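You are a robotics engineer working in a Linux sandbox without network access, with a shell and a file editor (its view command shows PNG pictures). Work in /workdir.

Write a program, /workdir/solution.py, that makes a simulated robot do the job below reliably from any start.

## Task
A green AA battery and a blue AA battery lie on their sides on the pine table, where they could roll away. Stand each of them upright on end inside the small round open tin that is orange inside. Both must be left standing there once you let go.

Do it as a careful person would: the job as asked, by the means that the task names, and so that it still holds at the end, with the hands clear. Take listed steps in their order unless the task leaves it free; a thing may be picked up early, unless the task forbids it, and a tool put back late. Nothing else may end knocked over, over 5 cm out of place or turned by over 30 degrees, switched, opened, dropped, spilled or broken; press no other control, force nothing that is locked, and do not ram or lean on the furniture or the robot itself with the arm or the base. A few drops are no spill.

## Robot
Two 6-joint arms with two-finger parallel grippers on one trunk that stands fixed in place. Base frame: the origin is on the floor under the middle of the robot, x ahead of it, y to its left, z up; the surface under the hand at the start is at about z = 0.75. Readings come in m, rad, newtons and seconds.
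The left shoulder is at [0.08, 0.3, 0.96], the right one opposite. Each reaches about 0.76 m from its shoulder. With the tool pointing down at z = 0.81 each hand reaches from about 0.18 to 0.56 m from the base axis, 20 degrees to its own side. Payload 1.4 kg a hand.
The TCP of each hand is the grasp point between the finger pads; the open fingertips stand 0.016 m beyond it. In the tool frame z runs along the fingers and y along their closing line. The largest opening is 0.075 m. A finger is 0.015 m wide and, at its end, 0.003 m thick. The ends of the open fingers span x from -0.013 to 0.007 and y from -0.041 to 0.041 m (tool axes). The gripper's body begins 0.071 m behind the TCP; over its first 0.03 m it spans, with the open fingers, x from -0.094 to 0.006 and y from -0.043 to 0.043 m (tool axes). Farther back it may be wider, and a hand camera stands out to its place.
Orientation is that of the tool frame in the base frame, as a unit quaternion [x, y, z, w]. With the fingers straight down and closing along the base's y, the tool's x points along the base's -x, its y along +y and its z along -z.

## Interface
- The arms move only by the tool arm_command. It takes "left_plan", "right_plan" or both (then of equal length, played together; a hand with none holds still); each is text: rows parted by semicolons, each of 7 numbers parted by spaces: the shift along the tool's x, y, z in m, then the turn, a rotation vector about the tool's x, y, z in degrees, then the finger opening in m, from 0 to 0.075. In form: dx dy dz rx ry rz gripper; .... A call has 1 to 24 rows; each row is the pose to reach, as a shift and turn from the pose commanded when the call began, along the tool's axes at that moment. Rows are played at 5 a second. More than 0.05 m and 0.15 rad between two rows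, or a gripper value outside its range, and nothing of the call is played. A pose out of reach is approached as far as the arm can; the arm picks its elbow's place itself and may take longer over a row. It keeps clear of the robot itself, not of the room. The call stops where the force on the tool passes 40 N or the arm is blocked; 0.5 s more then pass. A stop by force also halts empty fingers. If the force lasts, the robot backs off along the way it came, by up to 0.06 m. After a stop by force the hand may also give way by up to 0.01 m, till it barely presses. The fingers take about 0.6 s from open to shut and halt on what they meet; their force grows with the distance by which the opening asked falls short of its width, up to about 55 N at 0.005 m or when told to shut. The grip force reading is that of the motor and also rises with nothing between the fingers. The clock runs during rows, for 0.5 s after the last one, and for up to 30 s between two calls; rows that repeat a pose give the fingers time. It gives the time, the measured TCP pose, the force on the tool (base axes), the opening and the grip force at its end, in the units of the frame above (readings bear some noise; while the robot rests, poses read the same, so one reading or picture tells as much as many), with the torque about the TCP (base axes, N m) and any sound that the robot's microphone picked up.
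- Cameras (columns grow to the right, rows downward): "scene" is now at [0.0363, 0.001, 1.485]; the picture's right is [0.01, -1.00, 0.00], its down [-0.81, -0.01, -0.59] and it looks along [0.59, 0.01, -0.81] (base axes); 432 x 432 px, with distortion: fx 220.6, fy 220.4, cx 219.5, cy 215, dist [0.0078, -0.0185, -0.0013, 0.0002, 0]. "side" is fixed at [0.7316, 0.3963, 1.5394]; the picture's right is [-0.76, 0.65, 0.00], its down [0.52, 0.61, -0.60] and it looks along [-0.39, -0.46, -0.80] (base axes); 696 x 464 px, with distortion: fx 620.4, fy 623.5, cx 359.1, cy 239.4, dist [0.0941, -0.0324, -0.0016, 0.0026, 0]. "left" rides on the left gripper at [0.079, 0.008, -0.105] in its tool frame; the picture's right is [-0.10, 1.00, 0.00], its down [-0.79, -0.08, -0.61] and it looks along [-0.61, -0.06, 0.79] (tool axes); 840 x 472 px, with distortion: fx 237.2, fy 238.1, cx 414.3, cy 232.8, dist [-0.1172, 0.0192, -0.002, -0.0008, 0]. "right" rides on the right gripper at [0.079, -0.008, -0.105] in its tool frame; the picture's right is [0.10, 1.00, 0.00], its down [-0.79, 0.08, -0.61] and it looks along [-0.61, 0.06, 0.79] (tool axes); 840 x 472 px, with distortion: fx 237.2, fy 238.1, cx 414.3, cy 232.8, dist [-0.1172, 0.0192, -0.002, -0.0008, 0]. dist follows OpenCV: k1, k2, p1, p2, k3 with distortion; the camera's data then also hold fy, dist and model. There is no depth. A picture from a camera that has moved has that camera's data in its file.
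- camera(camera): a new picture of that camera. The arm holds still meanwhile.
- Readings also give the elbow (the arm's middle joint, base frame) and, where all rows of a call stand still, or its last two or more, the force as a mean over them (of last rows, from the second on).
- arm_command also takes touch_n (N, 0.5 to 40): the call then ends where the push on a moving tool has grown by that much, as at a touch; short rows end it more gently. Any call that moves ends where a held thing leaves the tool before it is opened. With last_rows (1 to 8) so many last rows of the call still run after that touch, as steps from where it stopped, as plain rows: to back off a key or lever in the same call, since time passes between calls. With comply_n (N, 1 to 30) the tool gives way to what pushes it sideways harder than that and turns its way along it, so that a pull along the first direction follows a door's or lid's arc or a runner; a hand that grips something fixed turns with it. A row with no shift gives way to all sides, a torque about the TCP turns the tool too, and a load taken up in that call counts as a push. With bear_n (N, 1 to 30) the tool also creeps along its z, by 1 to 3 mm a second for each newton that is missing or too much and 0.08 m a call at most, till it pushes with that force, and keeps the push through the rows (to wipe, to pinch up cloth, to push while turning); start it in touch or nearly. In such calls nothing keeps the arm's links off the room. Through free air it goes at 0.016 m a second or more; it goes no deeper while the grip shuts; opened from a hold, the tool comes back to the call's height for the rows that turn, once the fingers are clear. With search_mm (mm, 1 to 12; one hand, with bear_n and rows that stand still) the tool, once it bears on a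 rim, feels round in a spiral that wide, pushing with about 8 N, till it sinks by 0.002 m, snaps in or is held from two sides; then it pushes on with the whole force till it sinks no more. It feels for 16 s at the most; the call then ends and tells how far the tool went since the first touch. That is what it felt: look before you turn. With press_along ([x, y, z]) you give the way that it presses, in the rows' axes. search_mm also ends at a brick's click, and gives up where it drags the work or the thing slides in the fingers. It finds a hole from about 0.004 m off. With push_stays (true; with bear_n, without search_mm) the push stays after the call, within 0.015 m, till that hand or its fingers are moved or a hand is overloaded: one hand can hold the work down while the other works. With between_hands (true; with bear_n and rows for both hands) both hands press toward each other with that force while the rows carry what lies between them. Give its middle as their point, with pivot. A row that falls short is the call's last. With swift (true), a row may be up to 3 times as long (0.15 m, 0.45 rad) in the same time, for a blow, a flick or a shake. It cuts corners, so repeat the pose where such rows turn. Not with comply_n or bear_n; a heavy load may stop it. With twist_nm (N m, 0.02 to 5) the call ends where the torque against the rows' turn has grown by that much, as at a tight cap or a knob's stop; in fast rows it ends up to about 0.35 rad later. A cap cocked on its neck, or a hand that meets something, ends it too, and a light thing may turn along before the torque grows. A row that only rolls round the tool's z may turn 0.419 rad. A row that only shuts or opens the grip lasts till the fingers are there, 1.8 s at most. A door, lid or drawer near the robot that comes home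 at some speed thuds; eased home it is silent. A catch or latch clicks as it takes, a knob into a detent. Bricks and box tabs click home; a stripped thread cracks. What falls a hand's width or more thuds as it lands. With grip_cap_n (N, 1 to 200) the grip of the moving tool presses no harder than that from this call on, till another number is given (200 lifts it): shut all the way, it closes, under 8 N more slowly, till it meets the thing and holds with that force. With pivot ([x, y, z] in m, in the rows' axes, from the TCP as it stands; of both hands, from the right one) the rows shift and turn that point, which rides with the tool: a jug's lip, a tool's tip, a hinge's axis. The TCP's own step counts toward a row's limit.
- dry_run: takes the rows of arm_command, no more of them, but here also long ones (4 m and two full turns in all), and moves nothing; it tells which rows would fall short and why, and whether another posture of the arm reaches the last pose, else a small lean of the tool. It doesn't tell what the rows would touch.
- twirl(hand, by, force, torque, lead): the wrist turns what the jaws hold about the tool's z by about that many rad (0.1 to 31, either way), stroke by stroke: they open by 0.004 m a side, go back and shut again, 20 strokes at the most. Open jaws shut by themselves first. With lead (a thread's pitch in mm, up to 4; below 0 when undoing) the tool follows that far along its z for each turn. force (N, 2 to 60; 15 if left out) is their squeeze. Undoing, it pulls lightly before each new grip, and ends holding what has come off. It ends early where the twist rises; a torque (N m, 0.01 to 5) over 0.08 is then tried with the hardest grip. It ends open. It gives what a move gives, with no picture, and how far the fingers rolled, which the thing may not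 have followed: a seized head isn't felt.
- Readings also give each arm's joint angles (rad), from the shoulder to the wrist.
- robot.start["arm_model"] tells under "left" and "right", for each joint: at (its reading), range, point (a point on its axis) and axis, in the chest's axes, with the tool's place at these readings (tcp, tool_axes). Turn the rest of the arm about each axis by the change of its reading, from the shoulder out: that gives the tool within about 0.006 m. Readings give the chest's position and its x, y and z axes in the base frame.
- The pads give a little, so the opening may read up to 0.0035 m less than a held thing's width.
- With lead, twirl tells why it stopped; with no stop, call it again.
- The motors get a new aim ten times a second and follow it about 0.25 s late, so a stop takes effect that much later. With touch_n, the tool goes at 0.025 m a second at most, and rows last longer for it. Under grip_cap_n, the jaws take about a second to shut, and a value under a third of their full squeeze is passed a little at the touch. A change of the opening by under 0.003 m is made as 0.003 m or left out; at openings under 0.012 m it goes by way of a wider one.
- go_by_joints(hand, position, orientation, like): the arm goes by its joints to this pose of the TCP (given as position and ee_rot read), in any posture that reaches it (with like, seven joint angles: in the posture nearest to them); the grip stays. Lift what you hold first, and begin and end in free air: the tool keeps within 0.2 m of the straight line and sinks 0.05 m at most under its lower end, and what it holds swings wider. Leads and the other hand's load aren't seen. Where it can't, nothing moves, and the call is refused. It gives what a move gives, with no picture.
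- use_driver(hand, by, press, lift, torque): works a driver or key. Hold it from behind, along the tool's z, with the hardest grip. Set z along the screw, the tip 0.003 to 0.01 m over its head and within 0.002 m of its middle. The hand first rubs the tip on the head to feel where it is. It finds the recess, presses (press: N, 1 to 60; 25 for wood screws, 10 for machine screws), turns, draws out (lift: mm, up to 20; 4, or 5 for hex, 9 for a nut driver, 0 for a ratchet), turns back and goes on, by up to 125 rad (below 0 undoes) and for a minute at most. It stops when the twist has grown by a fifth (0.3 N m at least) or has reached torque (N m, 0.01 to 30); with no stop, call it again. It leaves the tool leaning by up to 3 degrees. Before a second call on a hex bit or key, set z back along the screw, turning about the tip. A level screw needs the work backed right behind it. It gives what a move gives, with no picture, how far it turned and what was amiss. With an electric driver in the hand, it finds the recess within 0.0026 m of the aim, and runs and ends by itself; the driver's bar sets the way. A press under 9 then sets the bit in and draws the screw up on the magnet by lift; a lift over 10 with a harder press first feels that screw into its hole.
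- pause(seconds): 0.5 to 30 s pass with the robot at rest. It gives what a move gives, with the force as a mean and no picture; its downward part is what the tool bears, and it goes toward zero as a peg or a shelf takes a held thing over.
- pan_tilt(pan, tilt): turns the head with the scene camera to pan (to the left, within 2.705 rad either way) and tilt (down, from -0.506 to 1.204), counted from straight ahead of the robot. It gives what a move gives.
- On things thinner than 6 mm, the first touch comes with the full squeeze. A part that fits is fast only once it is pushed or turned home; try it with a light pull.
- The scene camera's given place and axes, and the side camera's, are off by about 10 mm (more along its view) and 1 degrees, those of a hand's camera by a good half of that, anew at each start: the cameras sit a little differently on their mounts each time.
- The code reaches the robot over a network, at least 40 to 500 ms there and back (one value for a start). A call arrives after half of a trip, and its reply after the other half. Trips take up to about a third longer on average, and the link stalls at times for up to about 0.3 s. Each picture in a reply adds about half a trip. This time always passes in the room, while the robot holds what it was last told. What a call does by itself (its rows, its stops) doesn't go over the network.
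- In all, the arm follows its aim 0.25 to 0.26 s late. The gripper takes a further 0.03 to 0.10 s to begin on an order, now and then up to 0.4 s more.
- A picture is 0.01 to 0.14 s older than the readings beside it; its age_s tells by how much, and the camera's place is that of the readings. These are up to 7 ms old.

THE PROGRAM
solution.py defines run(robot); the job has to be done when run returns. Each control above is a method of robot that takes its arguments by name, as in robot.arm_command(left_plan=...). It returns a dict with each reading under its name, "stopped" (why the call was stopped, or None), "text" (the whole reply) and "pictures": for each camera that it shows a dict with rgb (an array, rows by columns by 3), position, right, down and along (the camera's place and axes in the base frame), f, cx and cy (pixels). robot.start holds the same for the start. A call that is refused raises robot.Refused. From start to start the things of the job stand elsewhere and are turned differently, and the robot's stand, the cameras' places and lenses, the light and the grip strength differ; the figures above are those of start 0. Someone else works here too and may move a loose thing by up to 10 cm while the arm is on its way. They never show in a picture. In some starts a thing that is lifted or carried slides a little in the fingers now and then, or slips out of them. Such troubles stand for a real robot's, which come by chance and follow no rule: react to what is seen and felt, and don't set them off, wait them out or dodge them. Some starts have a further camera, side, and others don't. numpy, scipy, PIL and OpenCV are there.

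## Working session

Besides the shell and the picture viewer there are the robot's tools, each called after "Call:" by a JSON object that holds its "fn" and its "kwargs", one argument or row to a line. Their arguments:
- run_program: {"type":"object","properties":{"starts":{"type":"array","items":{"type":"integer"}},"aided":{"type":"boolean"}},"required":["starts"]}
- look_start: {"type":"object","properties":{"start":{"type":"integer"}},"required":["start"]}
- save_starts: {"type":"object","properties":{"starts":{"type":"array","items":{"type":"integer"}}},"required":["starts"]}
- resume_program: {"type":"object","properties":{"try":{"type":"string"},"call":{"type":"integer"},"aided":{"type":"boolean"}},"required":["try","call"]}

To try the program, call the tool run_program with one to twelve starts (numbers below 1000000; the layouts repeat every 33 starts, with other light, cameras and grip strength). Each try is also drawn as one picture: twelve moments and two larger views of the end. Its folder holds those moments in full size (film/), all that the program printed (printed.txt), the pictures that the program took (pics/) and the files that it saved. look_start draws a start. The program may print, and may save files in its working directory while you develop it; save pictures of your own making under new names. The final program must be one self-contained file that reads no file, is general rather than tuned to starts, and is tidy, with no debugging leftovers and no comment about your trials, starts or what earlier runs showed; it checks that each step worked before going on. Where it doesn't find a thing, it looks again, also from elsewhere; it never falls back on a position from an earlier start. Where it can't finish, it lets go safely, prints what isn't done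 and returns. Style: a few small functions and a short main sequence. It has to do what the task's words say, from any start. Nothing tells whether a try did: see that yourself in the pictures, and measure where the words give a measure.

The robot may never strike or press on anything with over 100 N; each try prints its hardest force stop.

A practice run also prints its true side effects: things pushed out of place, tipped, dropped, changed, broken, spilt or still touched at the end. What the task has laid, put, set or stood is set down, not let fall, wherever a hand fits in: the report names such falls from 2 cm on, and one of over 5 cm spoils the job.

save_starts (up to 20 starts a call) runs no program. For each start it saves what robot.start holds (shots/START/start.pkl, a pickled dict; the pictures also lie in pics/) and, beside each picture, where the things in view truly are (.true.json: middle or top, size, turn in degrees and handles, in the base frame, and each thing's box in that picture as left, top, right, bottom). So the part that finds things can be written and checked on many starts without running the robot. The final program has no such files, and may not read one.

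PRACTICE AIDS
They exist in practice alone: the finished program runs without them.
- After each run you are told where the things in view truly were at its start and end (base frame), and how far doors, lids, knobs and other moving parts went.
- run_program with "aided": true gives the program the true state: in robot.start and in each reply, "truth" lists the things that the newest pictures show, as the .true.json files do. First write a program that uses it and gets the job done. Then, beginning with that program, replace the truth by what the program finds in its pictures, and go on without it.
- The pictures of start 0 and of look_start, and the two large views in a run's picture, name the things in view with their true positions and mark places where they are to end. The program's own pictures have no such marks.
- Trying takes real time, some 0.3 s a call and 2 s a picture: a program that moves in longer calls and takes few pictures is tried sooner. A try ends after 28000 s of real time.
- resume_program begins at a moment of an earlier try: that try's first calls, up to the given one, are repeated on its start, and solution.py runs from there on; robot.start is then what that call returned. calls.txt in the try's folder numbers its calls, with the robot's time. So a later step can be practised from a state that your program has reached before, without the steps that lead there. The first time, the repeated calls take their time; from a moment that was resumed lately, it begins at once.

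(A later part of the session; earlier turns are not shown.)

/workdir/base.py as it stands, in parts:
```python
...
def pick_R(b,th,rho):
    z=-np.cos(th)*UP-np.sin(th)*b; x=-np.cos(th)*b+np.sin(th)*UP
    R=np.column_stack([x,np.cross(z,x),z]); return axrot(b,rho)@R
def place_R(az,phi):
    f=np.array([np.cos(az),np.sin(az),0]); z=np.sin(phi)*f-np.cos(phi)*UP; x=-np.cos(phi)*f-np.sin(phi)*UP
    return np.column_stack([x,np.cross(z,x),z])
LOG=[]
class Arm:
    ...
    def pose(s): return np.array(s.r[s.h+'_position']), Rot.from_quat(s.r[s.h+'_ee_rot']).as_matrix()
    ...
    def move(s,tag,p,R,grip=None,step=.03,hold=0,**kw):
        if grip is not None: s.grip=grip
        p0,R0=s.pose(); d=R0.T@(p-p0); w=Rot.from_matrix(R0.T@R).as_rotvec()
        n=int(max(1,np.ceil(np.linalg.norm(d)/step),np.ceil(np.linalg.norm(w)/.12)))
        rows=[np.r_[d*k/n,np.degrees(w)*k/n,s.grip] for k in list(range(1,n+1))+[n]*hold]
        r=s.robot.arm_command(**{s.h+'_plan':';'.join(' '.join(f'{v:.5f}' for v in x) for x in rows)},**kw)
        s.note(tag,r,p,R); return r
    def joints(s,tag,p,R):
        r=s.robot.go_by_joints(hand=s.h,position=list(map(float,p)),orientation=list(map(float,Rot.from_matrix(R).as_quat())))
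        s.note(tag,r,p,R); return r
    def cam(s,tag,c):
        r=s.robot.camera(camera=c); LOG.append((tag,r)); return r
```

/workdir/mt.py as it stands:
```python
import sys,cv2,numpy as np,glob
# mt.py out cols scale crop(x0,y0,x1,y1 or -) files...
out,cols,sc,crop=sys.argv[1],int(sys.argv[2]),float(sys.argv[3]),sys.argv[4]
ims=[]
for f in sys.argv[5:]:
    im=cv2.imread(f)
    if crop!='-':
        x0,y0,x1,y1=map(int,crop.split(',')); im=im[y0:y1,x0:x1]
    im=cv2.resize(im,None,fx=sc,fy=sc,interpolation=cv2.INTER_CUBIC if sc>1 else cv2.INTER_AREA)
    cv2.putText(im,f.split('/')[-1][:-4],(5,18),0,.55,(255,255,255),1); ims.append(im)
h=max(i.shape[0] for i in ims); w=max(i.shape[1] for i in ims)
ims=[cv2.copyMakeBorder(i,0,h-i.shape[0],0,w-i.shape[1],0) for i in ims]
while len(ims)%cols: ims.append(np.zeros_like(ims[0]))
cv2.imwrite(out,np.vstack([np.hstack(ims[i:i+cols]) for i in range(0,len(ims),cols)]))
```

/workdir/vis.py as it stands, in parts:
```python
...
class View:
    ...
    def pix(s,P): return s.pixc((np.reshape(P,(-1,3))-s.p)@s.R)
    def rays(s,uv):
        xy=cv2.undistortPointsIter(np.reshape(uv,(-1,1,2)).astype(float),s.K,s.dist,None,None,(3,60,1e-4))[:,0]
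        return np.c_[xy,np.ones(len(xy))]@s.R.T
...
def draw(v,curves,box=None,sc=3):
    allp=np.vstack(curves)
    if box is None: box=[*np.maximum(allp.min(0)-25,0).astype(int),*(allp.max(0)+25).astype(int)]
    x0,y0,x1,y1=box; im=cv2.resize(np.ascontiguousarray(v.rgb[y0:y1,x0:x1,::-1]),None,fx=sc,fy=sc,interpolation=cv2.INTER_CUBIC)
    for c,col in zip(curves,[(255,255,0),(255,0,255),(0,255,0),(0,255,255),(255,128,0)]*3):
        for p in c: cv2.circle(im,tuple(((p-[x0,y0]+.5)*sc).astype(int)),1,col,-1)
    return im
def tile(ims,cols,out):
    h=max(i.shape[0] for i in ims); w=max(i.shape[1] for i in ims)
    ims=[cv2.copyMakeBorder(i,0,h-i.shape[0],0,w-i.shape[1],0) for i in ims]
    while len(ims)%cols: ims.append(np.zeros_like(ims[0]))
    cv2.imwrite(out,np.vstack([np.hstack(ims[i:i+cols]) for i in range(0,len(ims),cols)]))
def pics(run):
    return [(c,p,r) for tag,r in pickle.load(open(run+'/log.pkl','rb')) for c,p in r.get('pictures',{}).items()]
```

View /workdir/v/a.png

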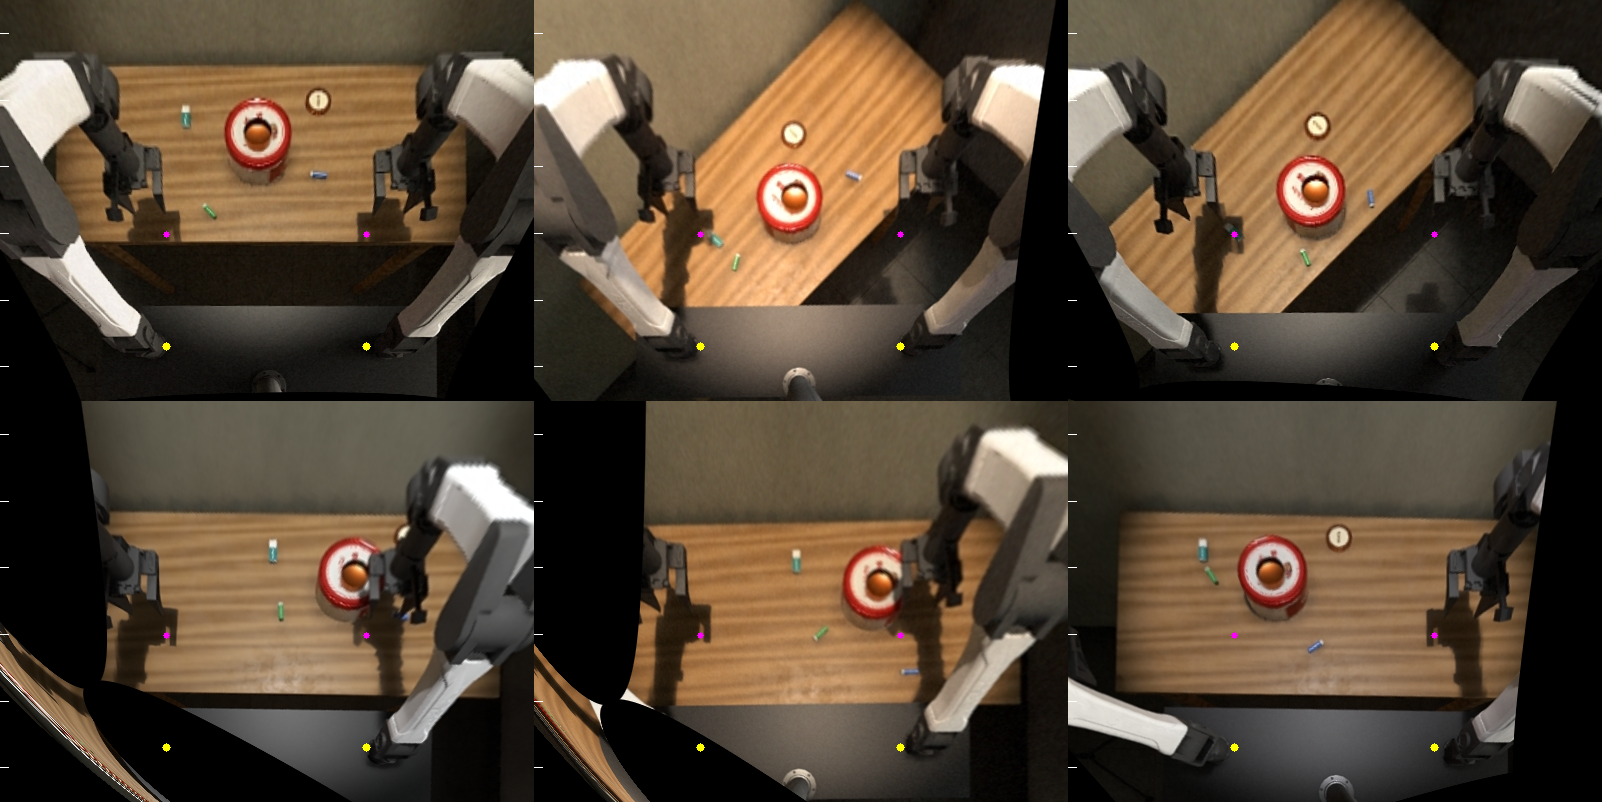

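```bash
cd /workdir; cat base.py > solution.py; cat >> solution.py <<'E'
def run(robot):
  try:
    L=Arm(robot,'left'); Rr=Arm(robot,'right')
    def look(*cs):
        for c in cs: r=L.cam('pic',c)
        for t in r.get('truth',[]):
            if 'batt' in t['name'] and t['centre'][1]>-.1: print('      ',t['centre'],t['yaw'],t['tilt'],t['foot_top_z'],t['size'])
    def bear(n,rows):
        p,R=L.pose(); return L.move('bear',p,R,hold=rows-1,bear_n=n,press_along=list(map(float,-R[2])))
    c=np.array([.468,.178,.757]); y=np.radians(43); b=np.array([np.cos(y),np.sin(y),0]); tin=np.array([.624,.03,.829])
    R=pick_R(b,np.radians(25),0); g=c+.004*b+[0,0,.005]
    a=np.radians(-75); Rr.joints('park',np.array([.06+.22*np.cos(a),-.3+.22*np.sin(a),1.0]),place_R(a,0)); print(Rr.r['right_joint angles'])
    r=L.joints('hover',g+[0,0,.12],pick_R(b,0,0))
    L.move('low',g+[0,0,.04],R,grip=.035)
    L.move('low',g+[0,0,.02],R); look('left')
    for i in range(3): r=bear(2,5)
    print(r['text'].split('head pan')[1]); look('left')
    r=L.move('close',*L.pose(),grip=0); look('left')
    L.move('lift',g+[0,0,.05],R); look('left')
    L.move('lift',g+[0,0,.2],pick_R(b,-.2,0))
    P=place_R(np.radians(-26),np.radians(65)); f=np.array([np.cos(np.radians(-26)),np.sin(np.radians(-26)),0])
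    L.joints('over',tin+[0,0,.15]-.05*f,P)
    L.move('over3',tin+[0,0,.10]-.05*f,P); look('left')
    L.move('over4',tin+[0,0,.075],P); look('left')
    L.move('over4',tin+[0,0,.045],P); look('left')
    for i in range(3): r=bear(2,5)
    look('left')
    L.move('open',*L.pose(),grip=.024); look('left')
    L.move('back',L.pose()[0]-.04*f+[0,0,.04],P); look('left')
  finally:
    pickle.dump(LOG,open('log.pkl','wb'))
E
```

```text
(no output)
```

Call:
{"fn": "run_program", "kwargs": {
  "starts": [0],
  "aided": true
}}

```text
start 0: the program ran to its end; ended at 36 s after 29 calls; force stops 0; side effects: none; picture: runs/006_start0/film.png
truly, at the start (base frame, m): rechargeable aa battery middle [0.468, 0.178, 0.757], turned 43.0 degrees; round pick tin middle [0.624, 0.03, 0.84], turned 0.0 degrees; rechargeable aa battery middle [0.578, -0.149, 0.757], turned 85.0 degrees; lid middle [0.644, 0.03, 0.82], turned 0.0 degrees; eraser middle [0.754, 0.25, 0.756], turned 0.0 degrees; tin of toffees middle [0.644, 0.03, 0.788], turned 0.0 degrees
truly, at the end (base frame, m): rechargeable aa battery middle [0.636, 0.026, 0.858], turned 84.0 degrees; round pick tin middle [0.616, 0.035, 0.84], turned 2.0 degrees; rechargeable aa battery middle [0.578, -0.149, 0.757], turned 85.0 degrees; lid middle [0.644, 0.03, 0.82], turned 0.0 degrees; tin of toffees middle [0.644, 0.03, 0.788], turned 0.0 degrees; eraser middle [0.754, 0.25, 0.756], turned 0.0 degrees; pick tin lid middle [0.804, -0.15, 0.753], turned 0.0 degrees
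F [-13.1, 0.7, 0.9] w 0.035 0.0 
low t 6.0 [0.4694 0.1812 0.7837] err [-1.5  0.5  1.7] [-0.1  0.6 -0.2] F [-10.6, 1.4, 1.7] w 0.035 0.1 
       [0.468, 0.178, 0.757] 43.0 0 [0.75, 0.764] [0.05, 0.014, 0.014]
bear t 8.4 [0.4711 0.181  0.7711] err [  1.7  -0.2 -12.6] [ 0.  -0.4  0.1] F [-4.3, 0.4, 1.4] w 0.035 0.0 
bear t 10.3 [0.4706 0.181  0.7675] err [-0.5  0.  -3.6] [-0.2  0.3  0. ] F [-4.0, 0.1, 4.4] w 0.035 0.1 
bear t 12.2 [0.4705 0.1809 0.7673] err [-0.1 -0.1 -0.2] [-0.5  0.   0.1] F [-3.4, 0.0, 5.3] w 0.035 0.0 
, tilt: [0.014, 0.939]
       [0.468, 0.178, 0.757] 43.0 0 [0.75, 0.764] [0.05, 0.014, 0.014]
close t 14.0 [0.4747 0.1773 0.7668] err [ 4.2 -3.6 -0.5] [-0.9 -1.   0.5] F [-1.1, -0.9, 4.4] w 0.0129 55.1 
       [0.474, 0.173, 0.757] 46.0 18 [0.748, 0.766] [0.05, 0.014, 0.014]
lift t 16.1 [0.4643 0.184  0.7875] err [ -6.6   3.3 -24.5] [ 1.3  1.8 -0.3] F [-3.4, 0.7, -2.2] w 0.0129 54.7 
       [0.463, 0.182, 0.776] 46.0 14 [0.767, 0.785] [0.05, 0.014, 0.014]
lift t 18.9 [0.4715 0.1805 0.9612] err [ 0.6 -0.2 -0.8] [-0.   0.6 -0.2] F [-5.2, 1.9, -4.0] w 0.0132 54.4 
over t 20.5 [0.5797 0.0512 0.9719] err [ 0.6 -0.7 -7.1] [0.4 0.9 0.1] F [0.2, -0.9, -1.5] w 0.0129 55.4 
over3 t 21.8 [0.5787 0.0514 0.9405] err [-0.4 -0.5 11.5] [-0.3 -1.1  0.1] F [1.4, -1.1, 3.2] w 0.0129 55.4 
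       [0.587, 0.047, 0.928] 97.0 92 [0.903, 0.954] [0.05, 0.014, 0.014]
over4 t 23.9 [0.6221 0.0315 0.9022] err [-1.9  1.5 -1.8] [-0.1 -0.2 -0.1] F [-8.5, 3.5, 0.4] w 0.0129 54.5 
       [0.631, 0.027, 0.889] 67.0 91 [0.864, 0.915] [0.05, 0.014, 0.014]
over4 t 25.5 [0.6254 0.0296 0.8743] err [ 1.4 -0.4  0.3] [ 0.1  0.3 -0.1] F [-2.2, 0.2, 2.4] w 0.0129 55.4 
       [0.634, 0.026, 0.862] 49.0 90 [0.836, 0.887] [0.05, 0.014, 0.014]
bear t 27.9 [0.6292 0.0275 0.8706] err [ 3.8 -2.1 -3.7] [-0.6 -1.2  0.1] F [-3.7, 2.0, 2.6] w 0.0129 54.8 
bear t 29.8 [0.6319 0.0265 0.8705] err [ 2.7 -1.  -0.1] [-0.6 -1.3 -0. ] F [0.8, -0.6, 2.6] w 0.0129 55.0 
bear t 31.7 [0.6339 0.0254 0.8702] err [ 2.  -1.1 -0.3] [-0.3 -0.6  0. ] F [-1.0, 0.8, 4.9] w 0.0129 55.3 
       [0.643, 0.022, 0.859] 124.0 94 [0.833, 0.884] [0.05, 0.014, 0.014]
open t 33.5 [0.6303 0.0269 0.8587] err [ -3.6   1.5 -11.5] [ 0.6  1.4 -0.1] F [-1.7, 0.8, 1.0] w 0.0241 0.1 
       [0.644, 0.02, 0.858] 81.0 90 [0.833, 0.884] [0.05, 0.014, 0.014]
back t 35.4 [0.5926 0.0445 0.8826] err [ -1.7   0.1 -16.1] [ 0.8  1.7 -0.1] F [5.6, -2.3, -3.6] w 0.0241 0.0 
       [0.636, 0.026, 0.858] 84.0 90 [0.833, 0.884] [0.05, 0.014, 0.014]
```

```bash
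cd /workdir; P=runs/006_start0/pics; python3 mt.py v/a.png 3 2 290,0,550,300 $(ls $P/*_left.png | sed -n '4,7p;10,11p')
```

```text
(no output)
```

View /workdir/v/a.png

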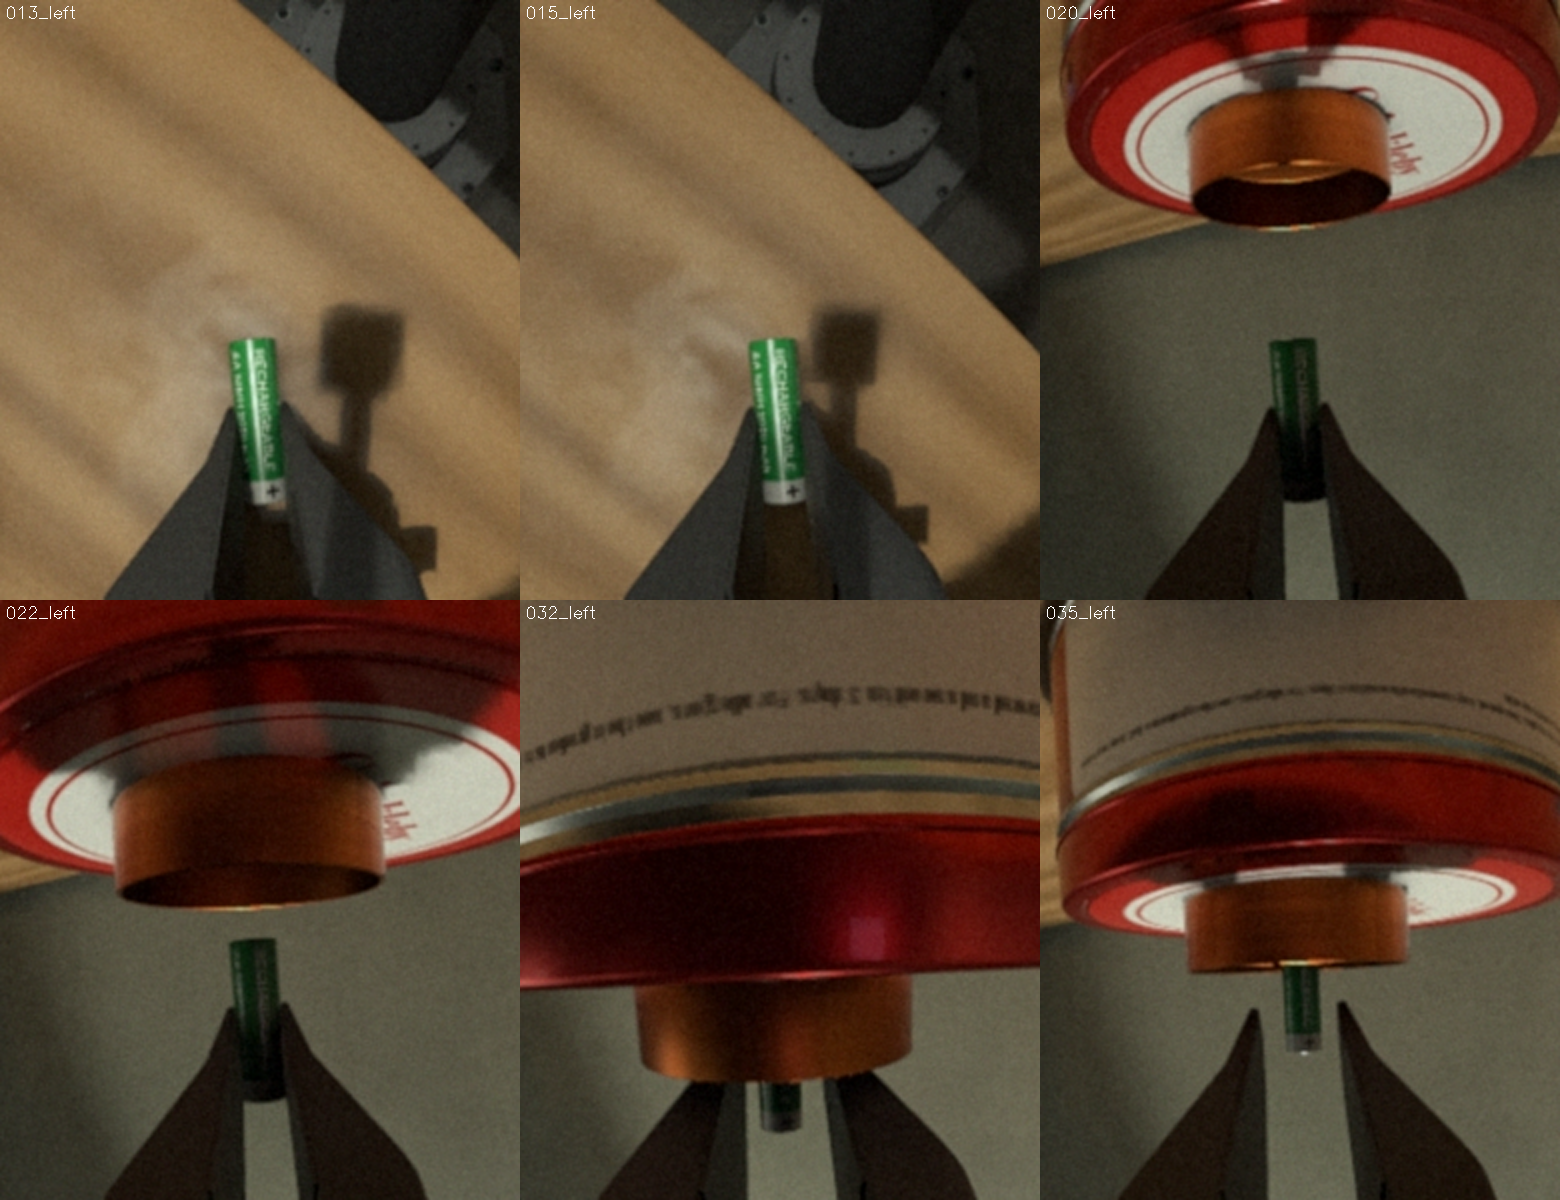

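```bash
cd /workdir; python3 - <<'E'
from vis import *
import json
rows={}
for s in range(40):
    st=pickle.load(open(f'shots/{s}/start.pkl','rb'))
    for c in('scene','left','right'):
        im=st['pictures'][c]['rgb'].astype(np.float32)
        if c=='scene':
            v=View(st['pictures'][c]); uv=v.pix(np.array([[x,y,.75] for x in np.arange(.42,.6,.01) for y in np.arange(-.2,.2,.01)])).astype(int)
            w=np.median(im[uv[:,1],uv[:,0]],0); rows.setdefault('wood',[]).append(w)
        for t in json.load(open(f'shots/{s}/pics/000_{c}.true.json'))['things']:
            if t['name'] not in('rechargeable aa battery','eraser'): continue
            x0,y0,x1,y1=t['box']; P=im[max(y0,0):y1+1,max(x0,0):x1+1].reshape(-1,3)
            if len(P)<20: continue
            cool=(P[:,1:].max(1)-P[:,0])/(P.sum(1)+30); k=np.argsort(-cool)[:max(4,len(P)//8)]; m=P[k].mean(0)
            nm='eraser' if t['name']=='eraser' else 'blue' if m[2]>m[1] else 'green'
            rows.setdefault((c=='scene',nm),[]).append(m)
np.set_printoptions(precision=2,suppress=True)
for k,v in rows.items():
    v=np.array(v); S=v.sum(1)+30
    print(k,len(v))
    for nm,f in(('sum',v.sum(1)),('G-R',(v[:,1]-v[:,0])/S),('B-R',(v[:,2]-v[:,0])/S),('B-G',(v[:,2]-v[:,1])/S)): print('   ',nm,np.percentile(f,[0,5,25,50,75,95,100]))
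E
```

```text
Traceback (most recent call last):
  File "<stdin>", line 13, in <module>
KeyError: 'box'
```

```bash
cd /workdir; python3 - <<'E'
from vis import *
import json
rows={}
for s in range(40):
    st=pickle.load(open(f'shots/{s}/start.pkl','rb'))
    for c in('scene','left','right'):
        im=st['pictures'][c]['rgb'].astype(np.float32)
        if c=='scene':
            v=View(st['pictures'][c]); uv=v.pix(np.array([[x,y,.75] for x in np.arange(.42,.6,.01) for y in np.arange(-.2,.2,.01)])).astype(int)
            w=np.median(im[uv[:,1],uv[:,0]],0); rows.setdefault('wood',[]).append(w)
        for t in json.load(open(f'shots/{s}/pics/000_{c}.true.json'))['things']:
            if t['name'] not in('rechargeable aa battery','eraser') or 'box' not in t: continue
            x0,y0,x1,y1=t['box']; P=im[max(y0,0):y1+1,max(x0,0):x1+1].reshape(-1,3)
            if len(P)<20: continue
            cool=(P[:,1:].max(1)-P[:,0])/(P.sum(1)+30); k=np.argsort(-cool)[:max(4,len(P)//8)]; m=P[k].mean(0)
            nm='eraser' if t['name']=='eraser' else 'blue' if m[2]>m[1] else 'green'
            rows.setdefault((c=='scene',nm),[]).append(m)
np.set_printoptions(precision=2,suppress=True)
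for k,v in rows.items():
    v=np.array(v); S=v.sum(1)+30
    print(k,len(v))
    for nm,f in(('sum',v.sum(1)),('G-R',(v[:,1]-v[:,0])/S),('B-R',(v[:,2]-v[:,0])/S),('B-G',(v[:,2]-v[:,1])/S)): print('   ',nm,np.percentile(f,[0,5,25,50,75,95,100]))
E
```

```text
wood 40
    sum [287.   287.95 341.   362.   393.25 441.52 473.  ]
    G-R [-0.15 -0.14 -0.12 -0.11 -0.1  -0.08 -0.08]
    B-R [-0.28 -0.27 -0.24 -0.21 -0.2  -0.18 -0.17]
    B-G [-0.13 -0.13 -0.12 -0.11 -0.1  -0.09 -0.08]
(True, 'green') 40
    sum [ 81.89 104.79 265.55 318.96 373.53 414.59 485.82]
    G-R [0.06 0.07 0.09 0.11 0.13 0.15 0.19]
    B-R [-0.09 -0.07 -0.05 -0.04 -0.03 -0.    0.01]
    B-G [-0.19 -0.18 -0.17 -0.15 -0.14 -0.13 -0.11]
(True, 'blue') 39
    sum [ 76.64 107.15 299.43 352.18 404.61 449.98 523.47]
    G-R [-0.01  0.01  0.02  0.03  0.04  0.05  0.06]
    B-R [0.02 0.04 0.08 0.11 0.13 0.15 0.18]
    B-G [0.03 0.04 0.06 0.08 0.09 0.11 0.13]
(True, 'eraser') 34
    sum [ 80.87 110.44 286.47 337.06 376.6  420.2  447.95]
    G-R [0.04 0.09 0.12 0.13 0.15 0.17 0.18]
    B-R [0.01 0.02 0.07 0.08 0.12 0.14 0.16]
    B-G [-0.09 -0.07 -0.05 -0.04 -0.04 -0.02 -0.01]
(False, 'green') 72
    sum [ 44.12  71.34 187.54 242.52 290.33 412.94 633.43]
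    G-R [-0.14 -0.06  0.15  0.21  0.24  0.29  0.32]
    B-R [-0.27 -0.13 -0.03 -0.01  0.01  0.04  0.07]
    B-G [-0.29 -0.27 -0.24 -0.21 -0.18 -0.07 -0.02]
(False, 'blue') 55
    sum [ 46.61 136.84 233.14 281.29 335.8  451.54 495.44]
    G-R [0.01 0.03 0.06 0.09 0.1  0.12 0.14]
    B-R [0.07 0.09 0.17 0.22 0.28 0.33 0.35]
    B-G [0.05 0.06 0.11 0.14 0.18 0.21 0.22]
(False, 'eraser') 41
    sum [ 37.92  66.78 211.99 262.39 300.1  383.34 435.35]
    G-R [0.01 0.05 0.16 0.19 0.22 0.26 0.26]
    B-R [-0.04  0.02  0.11  0.15  0.18  0.24  0.24]
    B-G [-0.09 -0.06 -0.05 -0.04 -0.03 -0.02 -0.01]
```

```bash
cd /workdir; cat > t_tip.py <<'E'
from vis import *
def tips(v,p,R,w,TIP=np.array([-.002,0,.016])):
    im=cv2.GaussianBlur(v.rgb.astype(np.float32),(0,0),.8); S=im.sum(2)+30
    warm=(im[...,0]-im[...,2])/S
    out=[]
    for side in(-1,1):
        u,r=v.pix(p+R@(TIP+[0,side*(w/2+.0015),0]))[0].round().astype(int)
        sl=np.s_[r-22:r+40,u-30:u+31]
        lim=.5*np.median(warm[sl][:10]); bright=np.median(S[sl][:10])
        m=((np.abs(warm[sl])<lim)&(S[sl]<260)).astype(np.uint8)
        m=cv2.morphologyEx(m,cv2.MORPH_OPEN,np.ones((2,2),np.uint8))
        n,lab,st,_=cv2.connectedComponentsWithStats(m)
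        if n<2: return None
        k=1+np.argmax(st[1:,4]); y,x=np.nonzero(lab==k)
        if y.min()==0: return None
        top=y<=y.min()+2; out.append([x[top].mean()+u-30,y.min()+r-22])
    return np.array(out)
if __name__=='__main__':
    ims=[];D=[]
    for s in range(40):
        st=pickle.load(open(f'shots/{s}/start.pkl','rb'))
        for h in('left','right'):
            v=View(st['pictures'][h]); p=np.array(st[h+'_position']); R=Rot.from_quat(st[h+'_ee_rot']).as_matrix()
            t=tips(v,p,R,.075)
            if t is None: print(s,h,'none'); continue
            d=v.rays(t)@R; d/=(d@(R.T@v.R[:,2]))[:,None]
            d/= (d@np.array([-.61,0,.79]))[:,None]
            sc=.078/abs(d[1,1]-d[0,1]); mid=R.T@(v.p-p)+sc*d.mean(0); D.append(mid*1e3)
            if s<12: ims.append(draw(v,[t],[335,180,505,250],2))
    D=np.array(D); print(np.median(D,0),D.std(0),len(D)); print(np.round(D[np.abs(D-np.median(D,0)).max(1)>8],1))
    tile(ims,4,'v/a.png')
E
python3 t_tip.py
```

```text
1 left none
2 left none
4 left none
5 left none
6 left none
7 right none
8 right none
12 left none
13 left none
13 right none
14 left none
15 left none
15 right none
16 left none
17 left none
17 right none
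18 left none
18 right none
20 left none
20 right none
22 left none
22 right none
23 left none
24 left none
27 right none
28 left none
30 left none
32 left none
34 left none
35 left none
36 left none
37 left none
38 left none
38 right none
39 left none
[ 7.84424618 -0.27788497 -2.11624955] [ 7.35346244  3.92113232 12.74424367] 45
[[  5.7   0.    8.7]
 [  3.2   1.8   9.3]
 [ 12.3   5.5 -14.8]
 [  1.2   2.2  11.4]
 [  2.4   2.1  12.7]
 [-15.8   3.9  13.1]
 [  3.4   4.9  12.9]
 [  2.2  -0.3  15.3]
 [-16.4  -2.5  21.5]
 [  7.8   5.2 -12.1]
 [ 14.2  -3.7 -18.1]
 [ 12.7   1.3 -12.3]
 [  4.7   1.2   6.1]
 [  7.8  -3.1   5.9]
 [ 16.5  -1.5 -29. ]
 [  5.7  -1.1 -11.8]
 [  2.   -0.5  10.1]
 [-11.9 -13.2  21.7]
 [ 16.1  -1.2 -20.6]
 [ -0.5  -0.4   0.2]
 [ 10.5   2.  -16.8]
 [  0.2  -2.   12. ]
 [ 17.7  -2.1 -20.3]
 [ 10.4  -3.5 -18.2]
 [ 10.9  -4.1 -15. ]
 [ 13.8   3.4 -17.3]
 [ 11.   -1.2   6.3]
 [ -1.6   1.1  18.7]
 [  9.4   0.6 -14.8]
 [  1.    6.2  13.1]]
```

View /workdir/v/a.png

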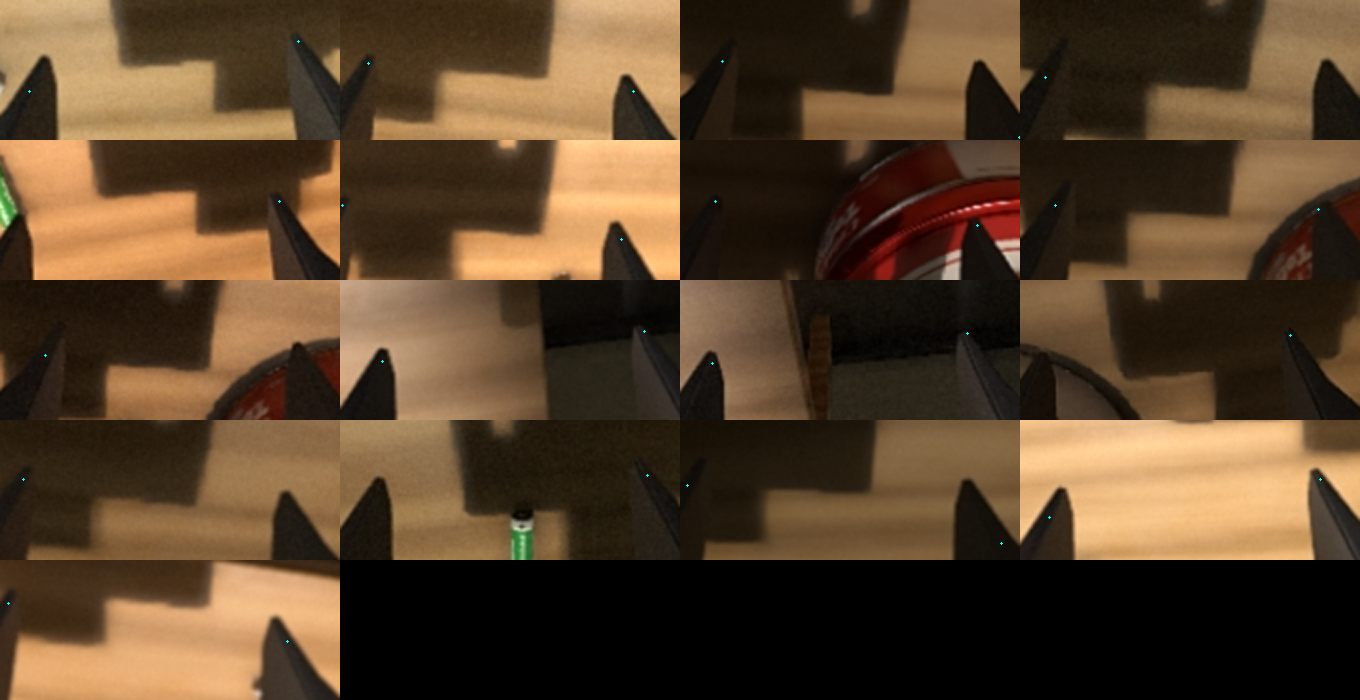

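```bash
cd /workdir; python3 - <<'E'
from vis import *
P=pics('runs/005_start0'); ims=[]
for i in (0,8):
    v=View(P[i][1]); print(P[i][2]['left_width'])
    x0,y0,x1,y1=250,185,610,365; sc=4
    im=cv2.resize(np.ascontiguousarray(v.rgb[y0:y1,x0:x1,::-1]),None,fx=sc,fy=sc,interpolation=cv2.INTER_CUBIC)
    im=(255*(im/255.)**.6).astype(np.uint8)
    for x in range(260,610,20): cv2.line(im,(int((x-x0+.5)*sc),0),(int((x-x0+.5)*sc),10),(255,255,255)); cv2.putText(im,str(x),(int((x-x0)*sc)-12,24),0,.4,(255,255,255))
    for y in range(200,365,20): cv2.line(im,(0,int((y-y0+.5)*sc)),(10,int((y-y0+.5)*sc)),(255,255,255)); cv2.putText(im,str(y),(12,int((y-y0)*sc)+6),0,.4,(255,255,255))
    ims.append(im)
tile(ims,1,'v/a.png')
E
```

```text
Traceback (most recent call last):
  File "<stdin>", line 4, in <module>
KeyError: 'left_width'
```

View /workdir/v/a.png

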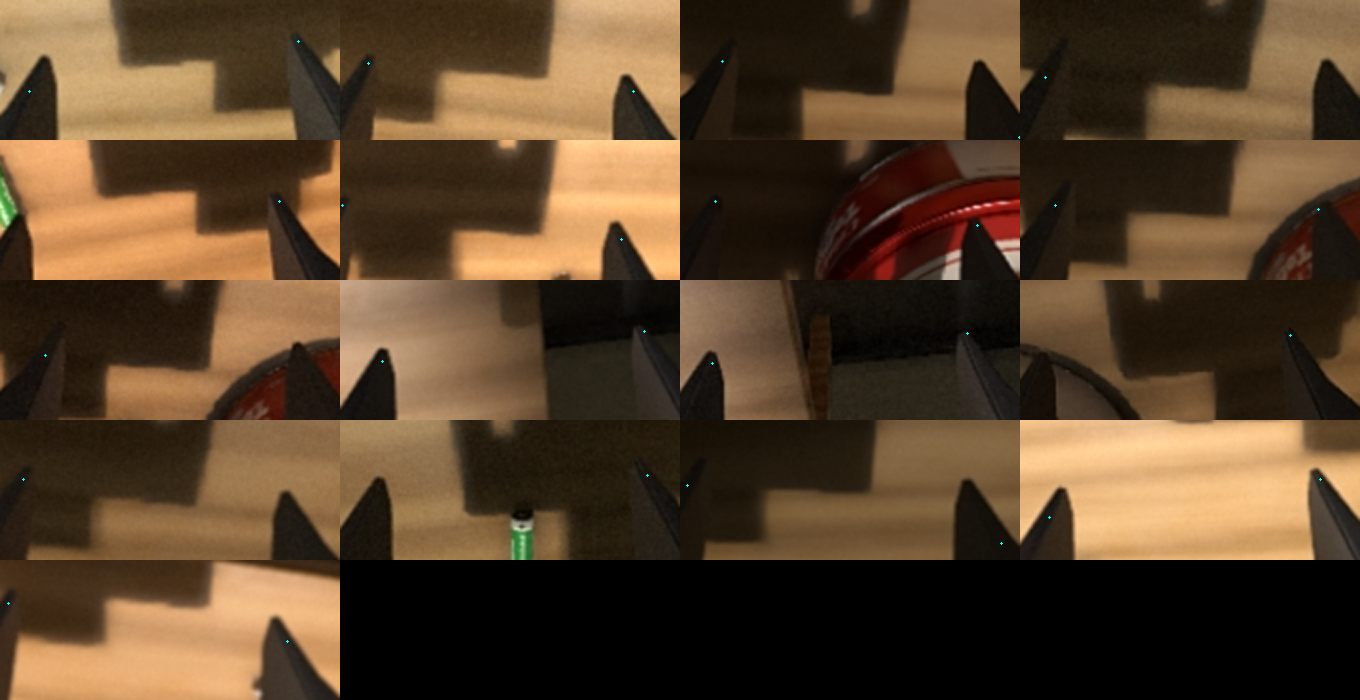

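```bash
cd /workdir; python3 - <<'E'
from vis import *
P=pics('runs/005_start0'); ims=[]; print(P[0][2].keys())
for i in (0,8):
    v=View(P[i][1])
    x0,y0,x1,y1=250,185,610,365; sc=3
    im=cv2.resize(np.ascontiguousarray(v.rgb[y0:y1,x0:x1,::-1]),None,fx=sc,fy=sc,interpolation=cv2.INTER_CUBIC)
    im=(255*(im/255.)**.6).astype(np.uint8)
    for x in range(260,610,20): cv2.line(im,(int((x-x0+.5)*sc),0),(int((x-x0+.5)*sc),10),(255,255,255)); cv2.putText(im,str(x),(int((x-x0)*sc)-12,24),0,.4,(255,255,255))
    for y in range(200,365,20): cv2.line(im,(0,int((y-y0+.5)*sc)),(10,int((y-y0+.5)*sc)),(255,255,255)); cv2.putText(im,str(y),(12,int((y-y0)*sc)+6),0,.4,(255,255,255))
    ims.append(im)
tile(ims,1,'v/a.png')
E
```

```text
dict_keys(['stopped', 'text', 'taken', 'truth', 'pictures'])
```

View /workdir/v/a.png

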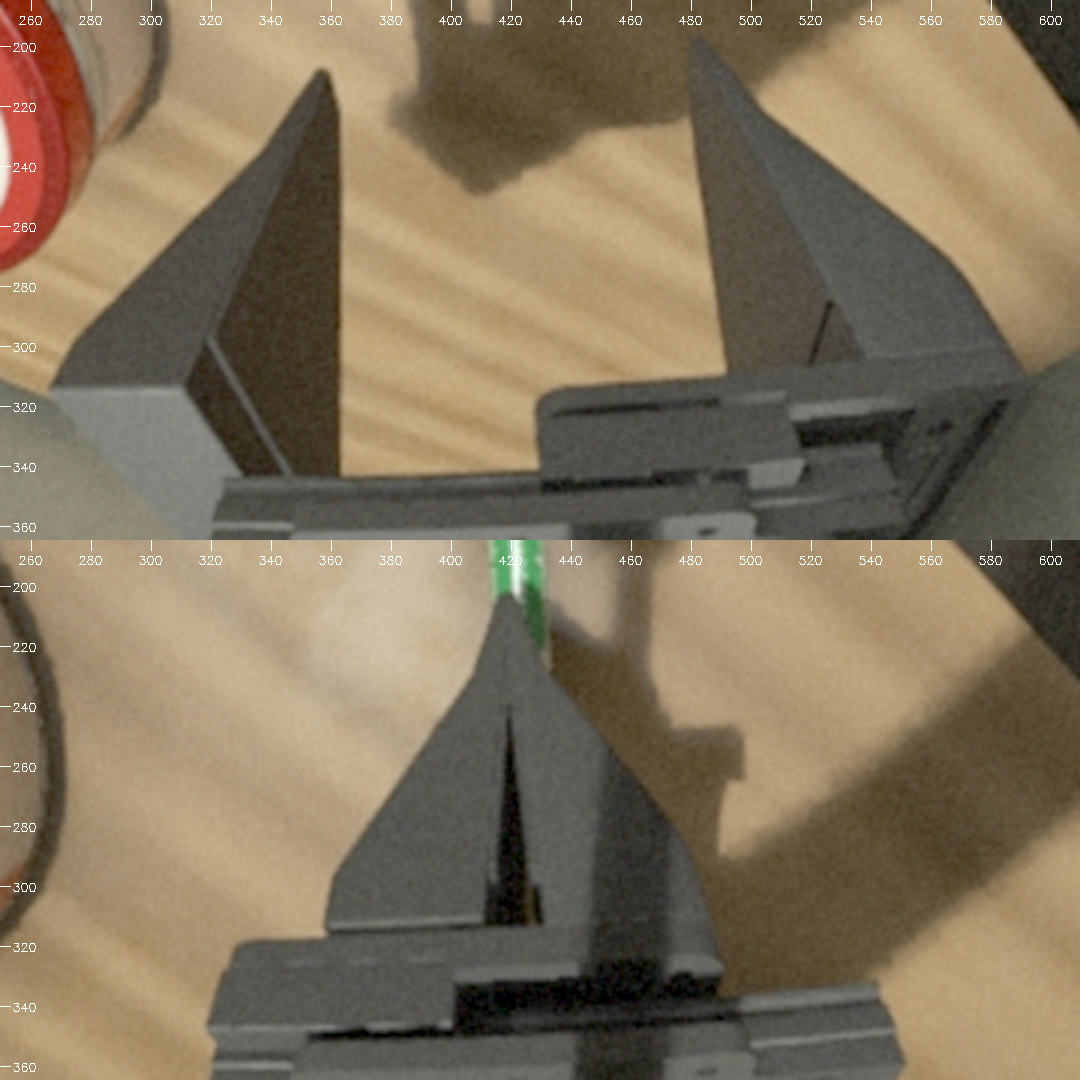

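```bash
cd /workdir; python3 - <<'E'
from vis import *
st=pickle.load(open('shots/0/start.pkl','rb')); v=View(st['pictures']['left']); p=np.array(st['left_position']); R=Rot.from_quat(st['left_ee_rot']).as_matrix()
c=R.T@(v.p-p); np.set_printoptions(precision=4,suppress=True); print(c)
for side,o,cl in [(-1,(357.5,208),(417.5,202)),(-1,(337,236),(407.5,230)),(-1,(275,298),(361,296)),(1,(481.5,197),(420.5,201)),(1,(504,222),(433,228)),(1,(568,272),(477,280))]:
    a,b=v.rays(np.array([o,cl]))@R
    t=np.linalg.lstsq(np.c_[a,-b],[0,side*.0375,0],rcond=None)[0]; print(side,c+a*t[0])
for side,o in [(-1,(362.5,222)),(-1,(363,335)),(1,(480,220)),(1,(491.5,305))]:
    a=(v.rays(np.array([o]))@R)[0]; print('inner',side,a/np.linalg.norm(a),c+a*(side*.0375-c[1])/a[1])
E
```

```text
[ 0.0787  0.0068 -0.1048]
-1 [ 0.0051 -0.0361  0.0205]
-1 [ 0.0061 -0.0415 -0.008 ]
-1 [ 0.0056 -0.0591 -0.0469]
1 [0.0044 0.0407 0.0221]
1 [ 0.0039  0.0467 -0.0045]
1 [ 0.0048  0.062  -0.0428]
inner -1 [-0.5377 -0.2692  0.799 ] [-0.0098 -0.0375  0.0267]
inner -1 [-0.8378 -0.2841  0.4662] [-0.0519 -0.0375 -0.0321]
inner 1 [-0.5711  0.2132  0.7927] [-0.0036  0.0375  0.0094]
inner 1 [-0.8069  0.2248  0.5463] [-0.0316  0.0375 -0.0301]
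```

```bash
cd /workdir; cat > p_vis.py <<'E'
import itertools

import cv2
import numpy as np
from scipy.ndimage import map_coordinates
from scipy.optimize import least_squares
from scipy.spatial.transform import Rotation

UP = np.array([0.0, 0.0, 1.0])


def unit(v):
    return v / np.linalg.norm(v, axis=-1, keepdims=True)


def turn(vector):
    return Rotation.from_rotvec(vector).as_matrix()


class View:
    """A picture with its camera's place and lens."""

    def __init__(self, picture, shift=0.0):
        self.rgb = picture["rgb"].astype(np.float32)
        self.eye = np.array(picture["position"]) + shift
        self.axes = np.column_stack([picture[k] for k in ("right", "down", "along")])
        self.lens = np.array([[picture["f"], 0, picture["cx"]], [0, picture["fy"], picture["cy"]], [0, 0, 1]])
        self.dist = np.array(picture["dist"], float)

    def pixels(self, points):
        local = (np.reshape(points, (-1, 3)) - self.eye) @ self.axes
        uv = cv2.projectPoints(local, np.zeros(3), np.zeros(3), self.lens, self.dist)[0]
        return uv.reshape(*np.shape(points)[:-1], 2)

    def on_plane(self, uv, point, normal=UP):
        flat = cv2.undistortPointsIter(np.reshape(uv, (-1, 1, 2)).astype(float), self.lens, self.dist,
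                                       None, None, (3, 50, 1e-3))[:, 0]
        rays = np.c_[flat, np.ones(len(flat))] @ self.axes.T
        return self.eye + rays * ((point - self.eye) @ normal / (rays @ normal))[:, None]


def sample(image, uv):
    return map_coordinates(image, [uv[..., 1], uv[..., 0]], order=1, mode="nearest")


def strokes(corners, each):
    """Cut a polyline into short strokes: an array of (start, end) pairs."""
    points = np.vstack([np.linspace(a, b, each, endpoint=False) for a, b in zip(corners, corners[1:])] + [corners[-1]])
    return np.stack([points[:-1], points[1:]], 1)


def fit_outline(view, shade, outline, spread, reach):
    """Fit outline(x), strokes with `shade` higher on their left, to the picture's edges.

    x is expected within `spread` of zero and the outline within `reach` pixels.
    Returns x and, for each stroke, whether it lies on an edge."""
    def project(x):
        uv = view.pixels(outline(x))
        return uv.mean(1), unit(uv[:, 1] - uv[:, 0]) @ [[0, -1], [1, 0]]

    def step(image, at, normal, width):
        return np.clip(sample(image, at + width * normal) - sample(image, at - width * normal), -0.5, 0.5)

    def solve(x, goal, normal, weight):
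        def residuals(x):
            return np.r_[weight * ((project(x)[0] - goal) * normal).sum(1), x / spread]
        return least_squares(residuals, x, x_scale=spread, loss="soft_l1", max_nfev=15).x

    x = np.zeros(len(spread))
    at, normal = project(x)
    shifts = np.array(list(itertools.product(range(-reach, reach + 1, 2), repeat=2)))
    score = step(cv2.GaussianBlur(shade, (0, 0), 2), at + shifts[:, None], normal, 4).sum(1)
    x = solve(x, at + shifts[score.argmax()], normal, 0.2)
    for span, blur in ((9, 2), (6, 1.5), (4, 1), (2.5, 0.7), (2.5, 0.7)):
        at, normal = project(x)
        offsets = np.linspace(-span, span, 41)[:, None, None]
        rise = step(cv2.GaussianBlur(shade, (0, 0), blur), at + offsets * normal, normal, blur)
        peak = np.maximum(rise - 0.8 * rise.max(0), 0) + 1e-9
        offset = (peak * offsets[..., 0]).sum(0) / peak.sum(0)
        found = (rise.max(0) > 0.08) & (np.abs(offset) < 0.8 * span)
        x = solve(x, at + offset[:, None] * normal, normal, found * 2.5 / span)
    return x, found & (np.abs(offset) < 1.2)
E
cat > t_fing.py <<'E'
from p_vis import *
import pickle,sys
from vis import draw,tile
F=np.array([[-.0520,.0375,-.030],[-.0050,.0375,.012],[.005,.0378,.016],[.006,.0395,.016],[.006,.0442,-.0105],[.006,.0605,-.048]])
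def model(F):
    a=np.vstack([strokes(F[[0,1]],14),strokes(F[[3,4]],6),strokes(F[[4,5]],12)]); b=(a*[1,-1,1])[:,::-1]
    return np.vstack([a,b])
def fit(st,h,F):
    v=View(st['pictures'][h]); p=np.array(st[h+'_position']); R=Rotation.from_quat(st[h+'_ee_rot']).as_matrix(); M=model(F)
    sh=np.log(v.rgb[...,0]+15)
    x,ok=fit_outline(v,sh,lambda x:p+(M+x)@R.T,np.full(3,.005),16)
    return v,p,R,x,ok,v.pixels(p+(M+x)@R.T).mean(1)
if __name__=='__main__':
    X=[];ims=[]
    for s in range(40):
        st=pickle.load(open(f'shots/{s}/start.pkl','rb'))
        for h in('left','right'):
            v,p,R,x,ok,uv=fit(st,h,F); X.append([*x*1e3,ok.mean()])
            if s in(0,4,7,12,20,23): v.rgb=(255*(v.rgb/255)**.6).astype(np.uint8); ims.append(draw(v,[uv[ok],uv[~ok]],[250,185,600,350],1))
    X=np.array(X); np.set_printoptions(precision=2,suppress=True); print(X.mean(0),X.std(0),X.min(0),X.max(0)); print(np.sort(X[:,3])[:20])
    tile(ims,4,'v/a.png')
E
time python3 t_fing.py
```

```text
[ 1.35 -0.01 -4.82  0.66] [4.07 3.53 5.29 0.07] [ -6.29  -6.39 -16.74   0.36] [13.    7.46  6.62  0.73]
[0.36 0.39 0.39 0.47 0.53 0.55 0.56 0.58 0.59 0.61 0.61 0.62 0.62 0.62
 0.64 0.64 0.66 0.66 0.66 0.66]
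real	0m2.173s
user	0m2.168s
sys	0m0.145s
```

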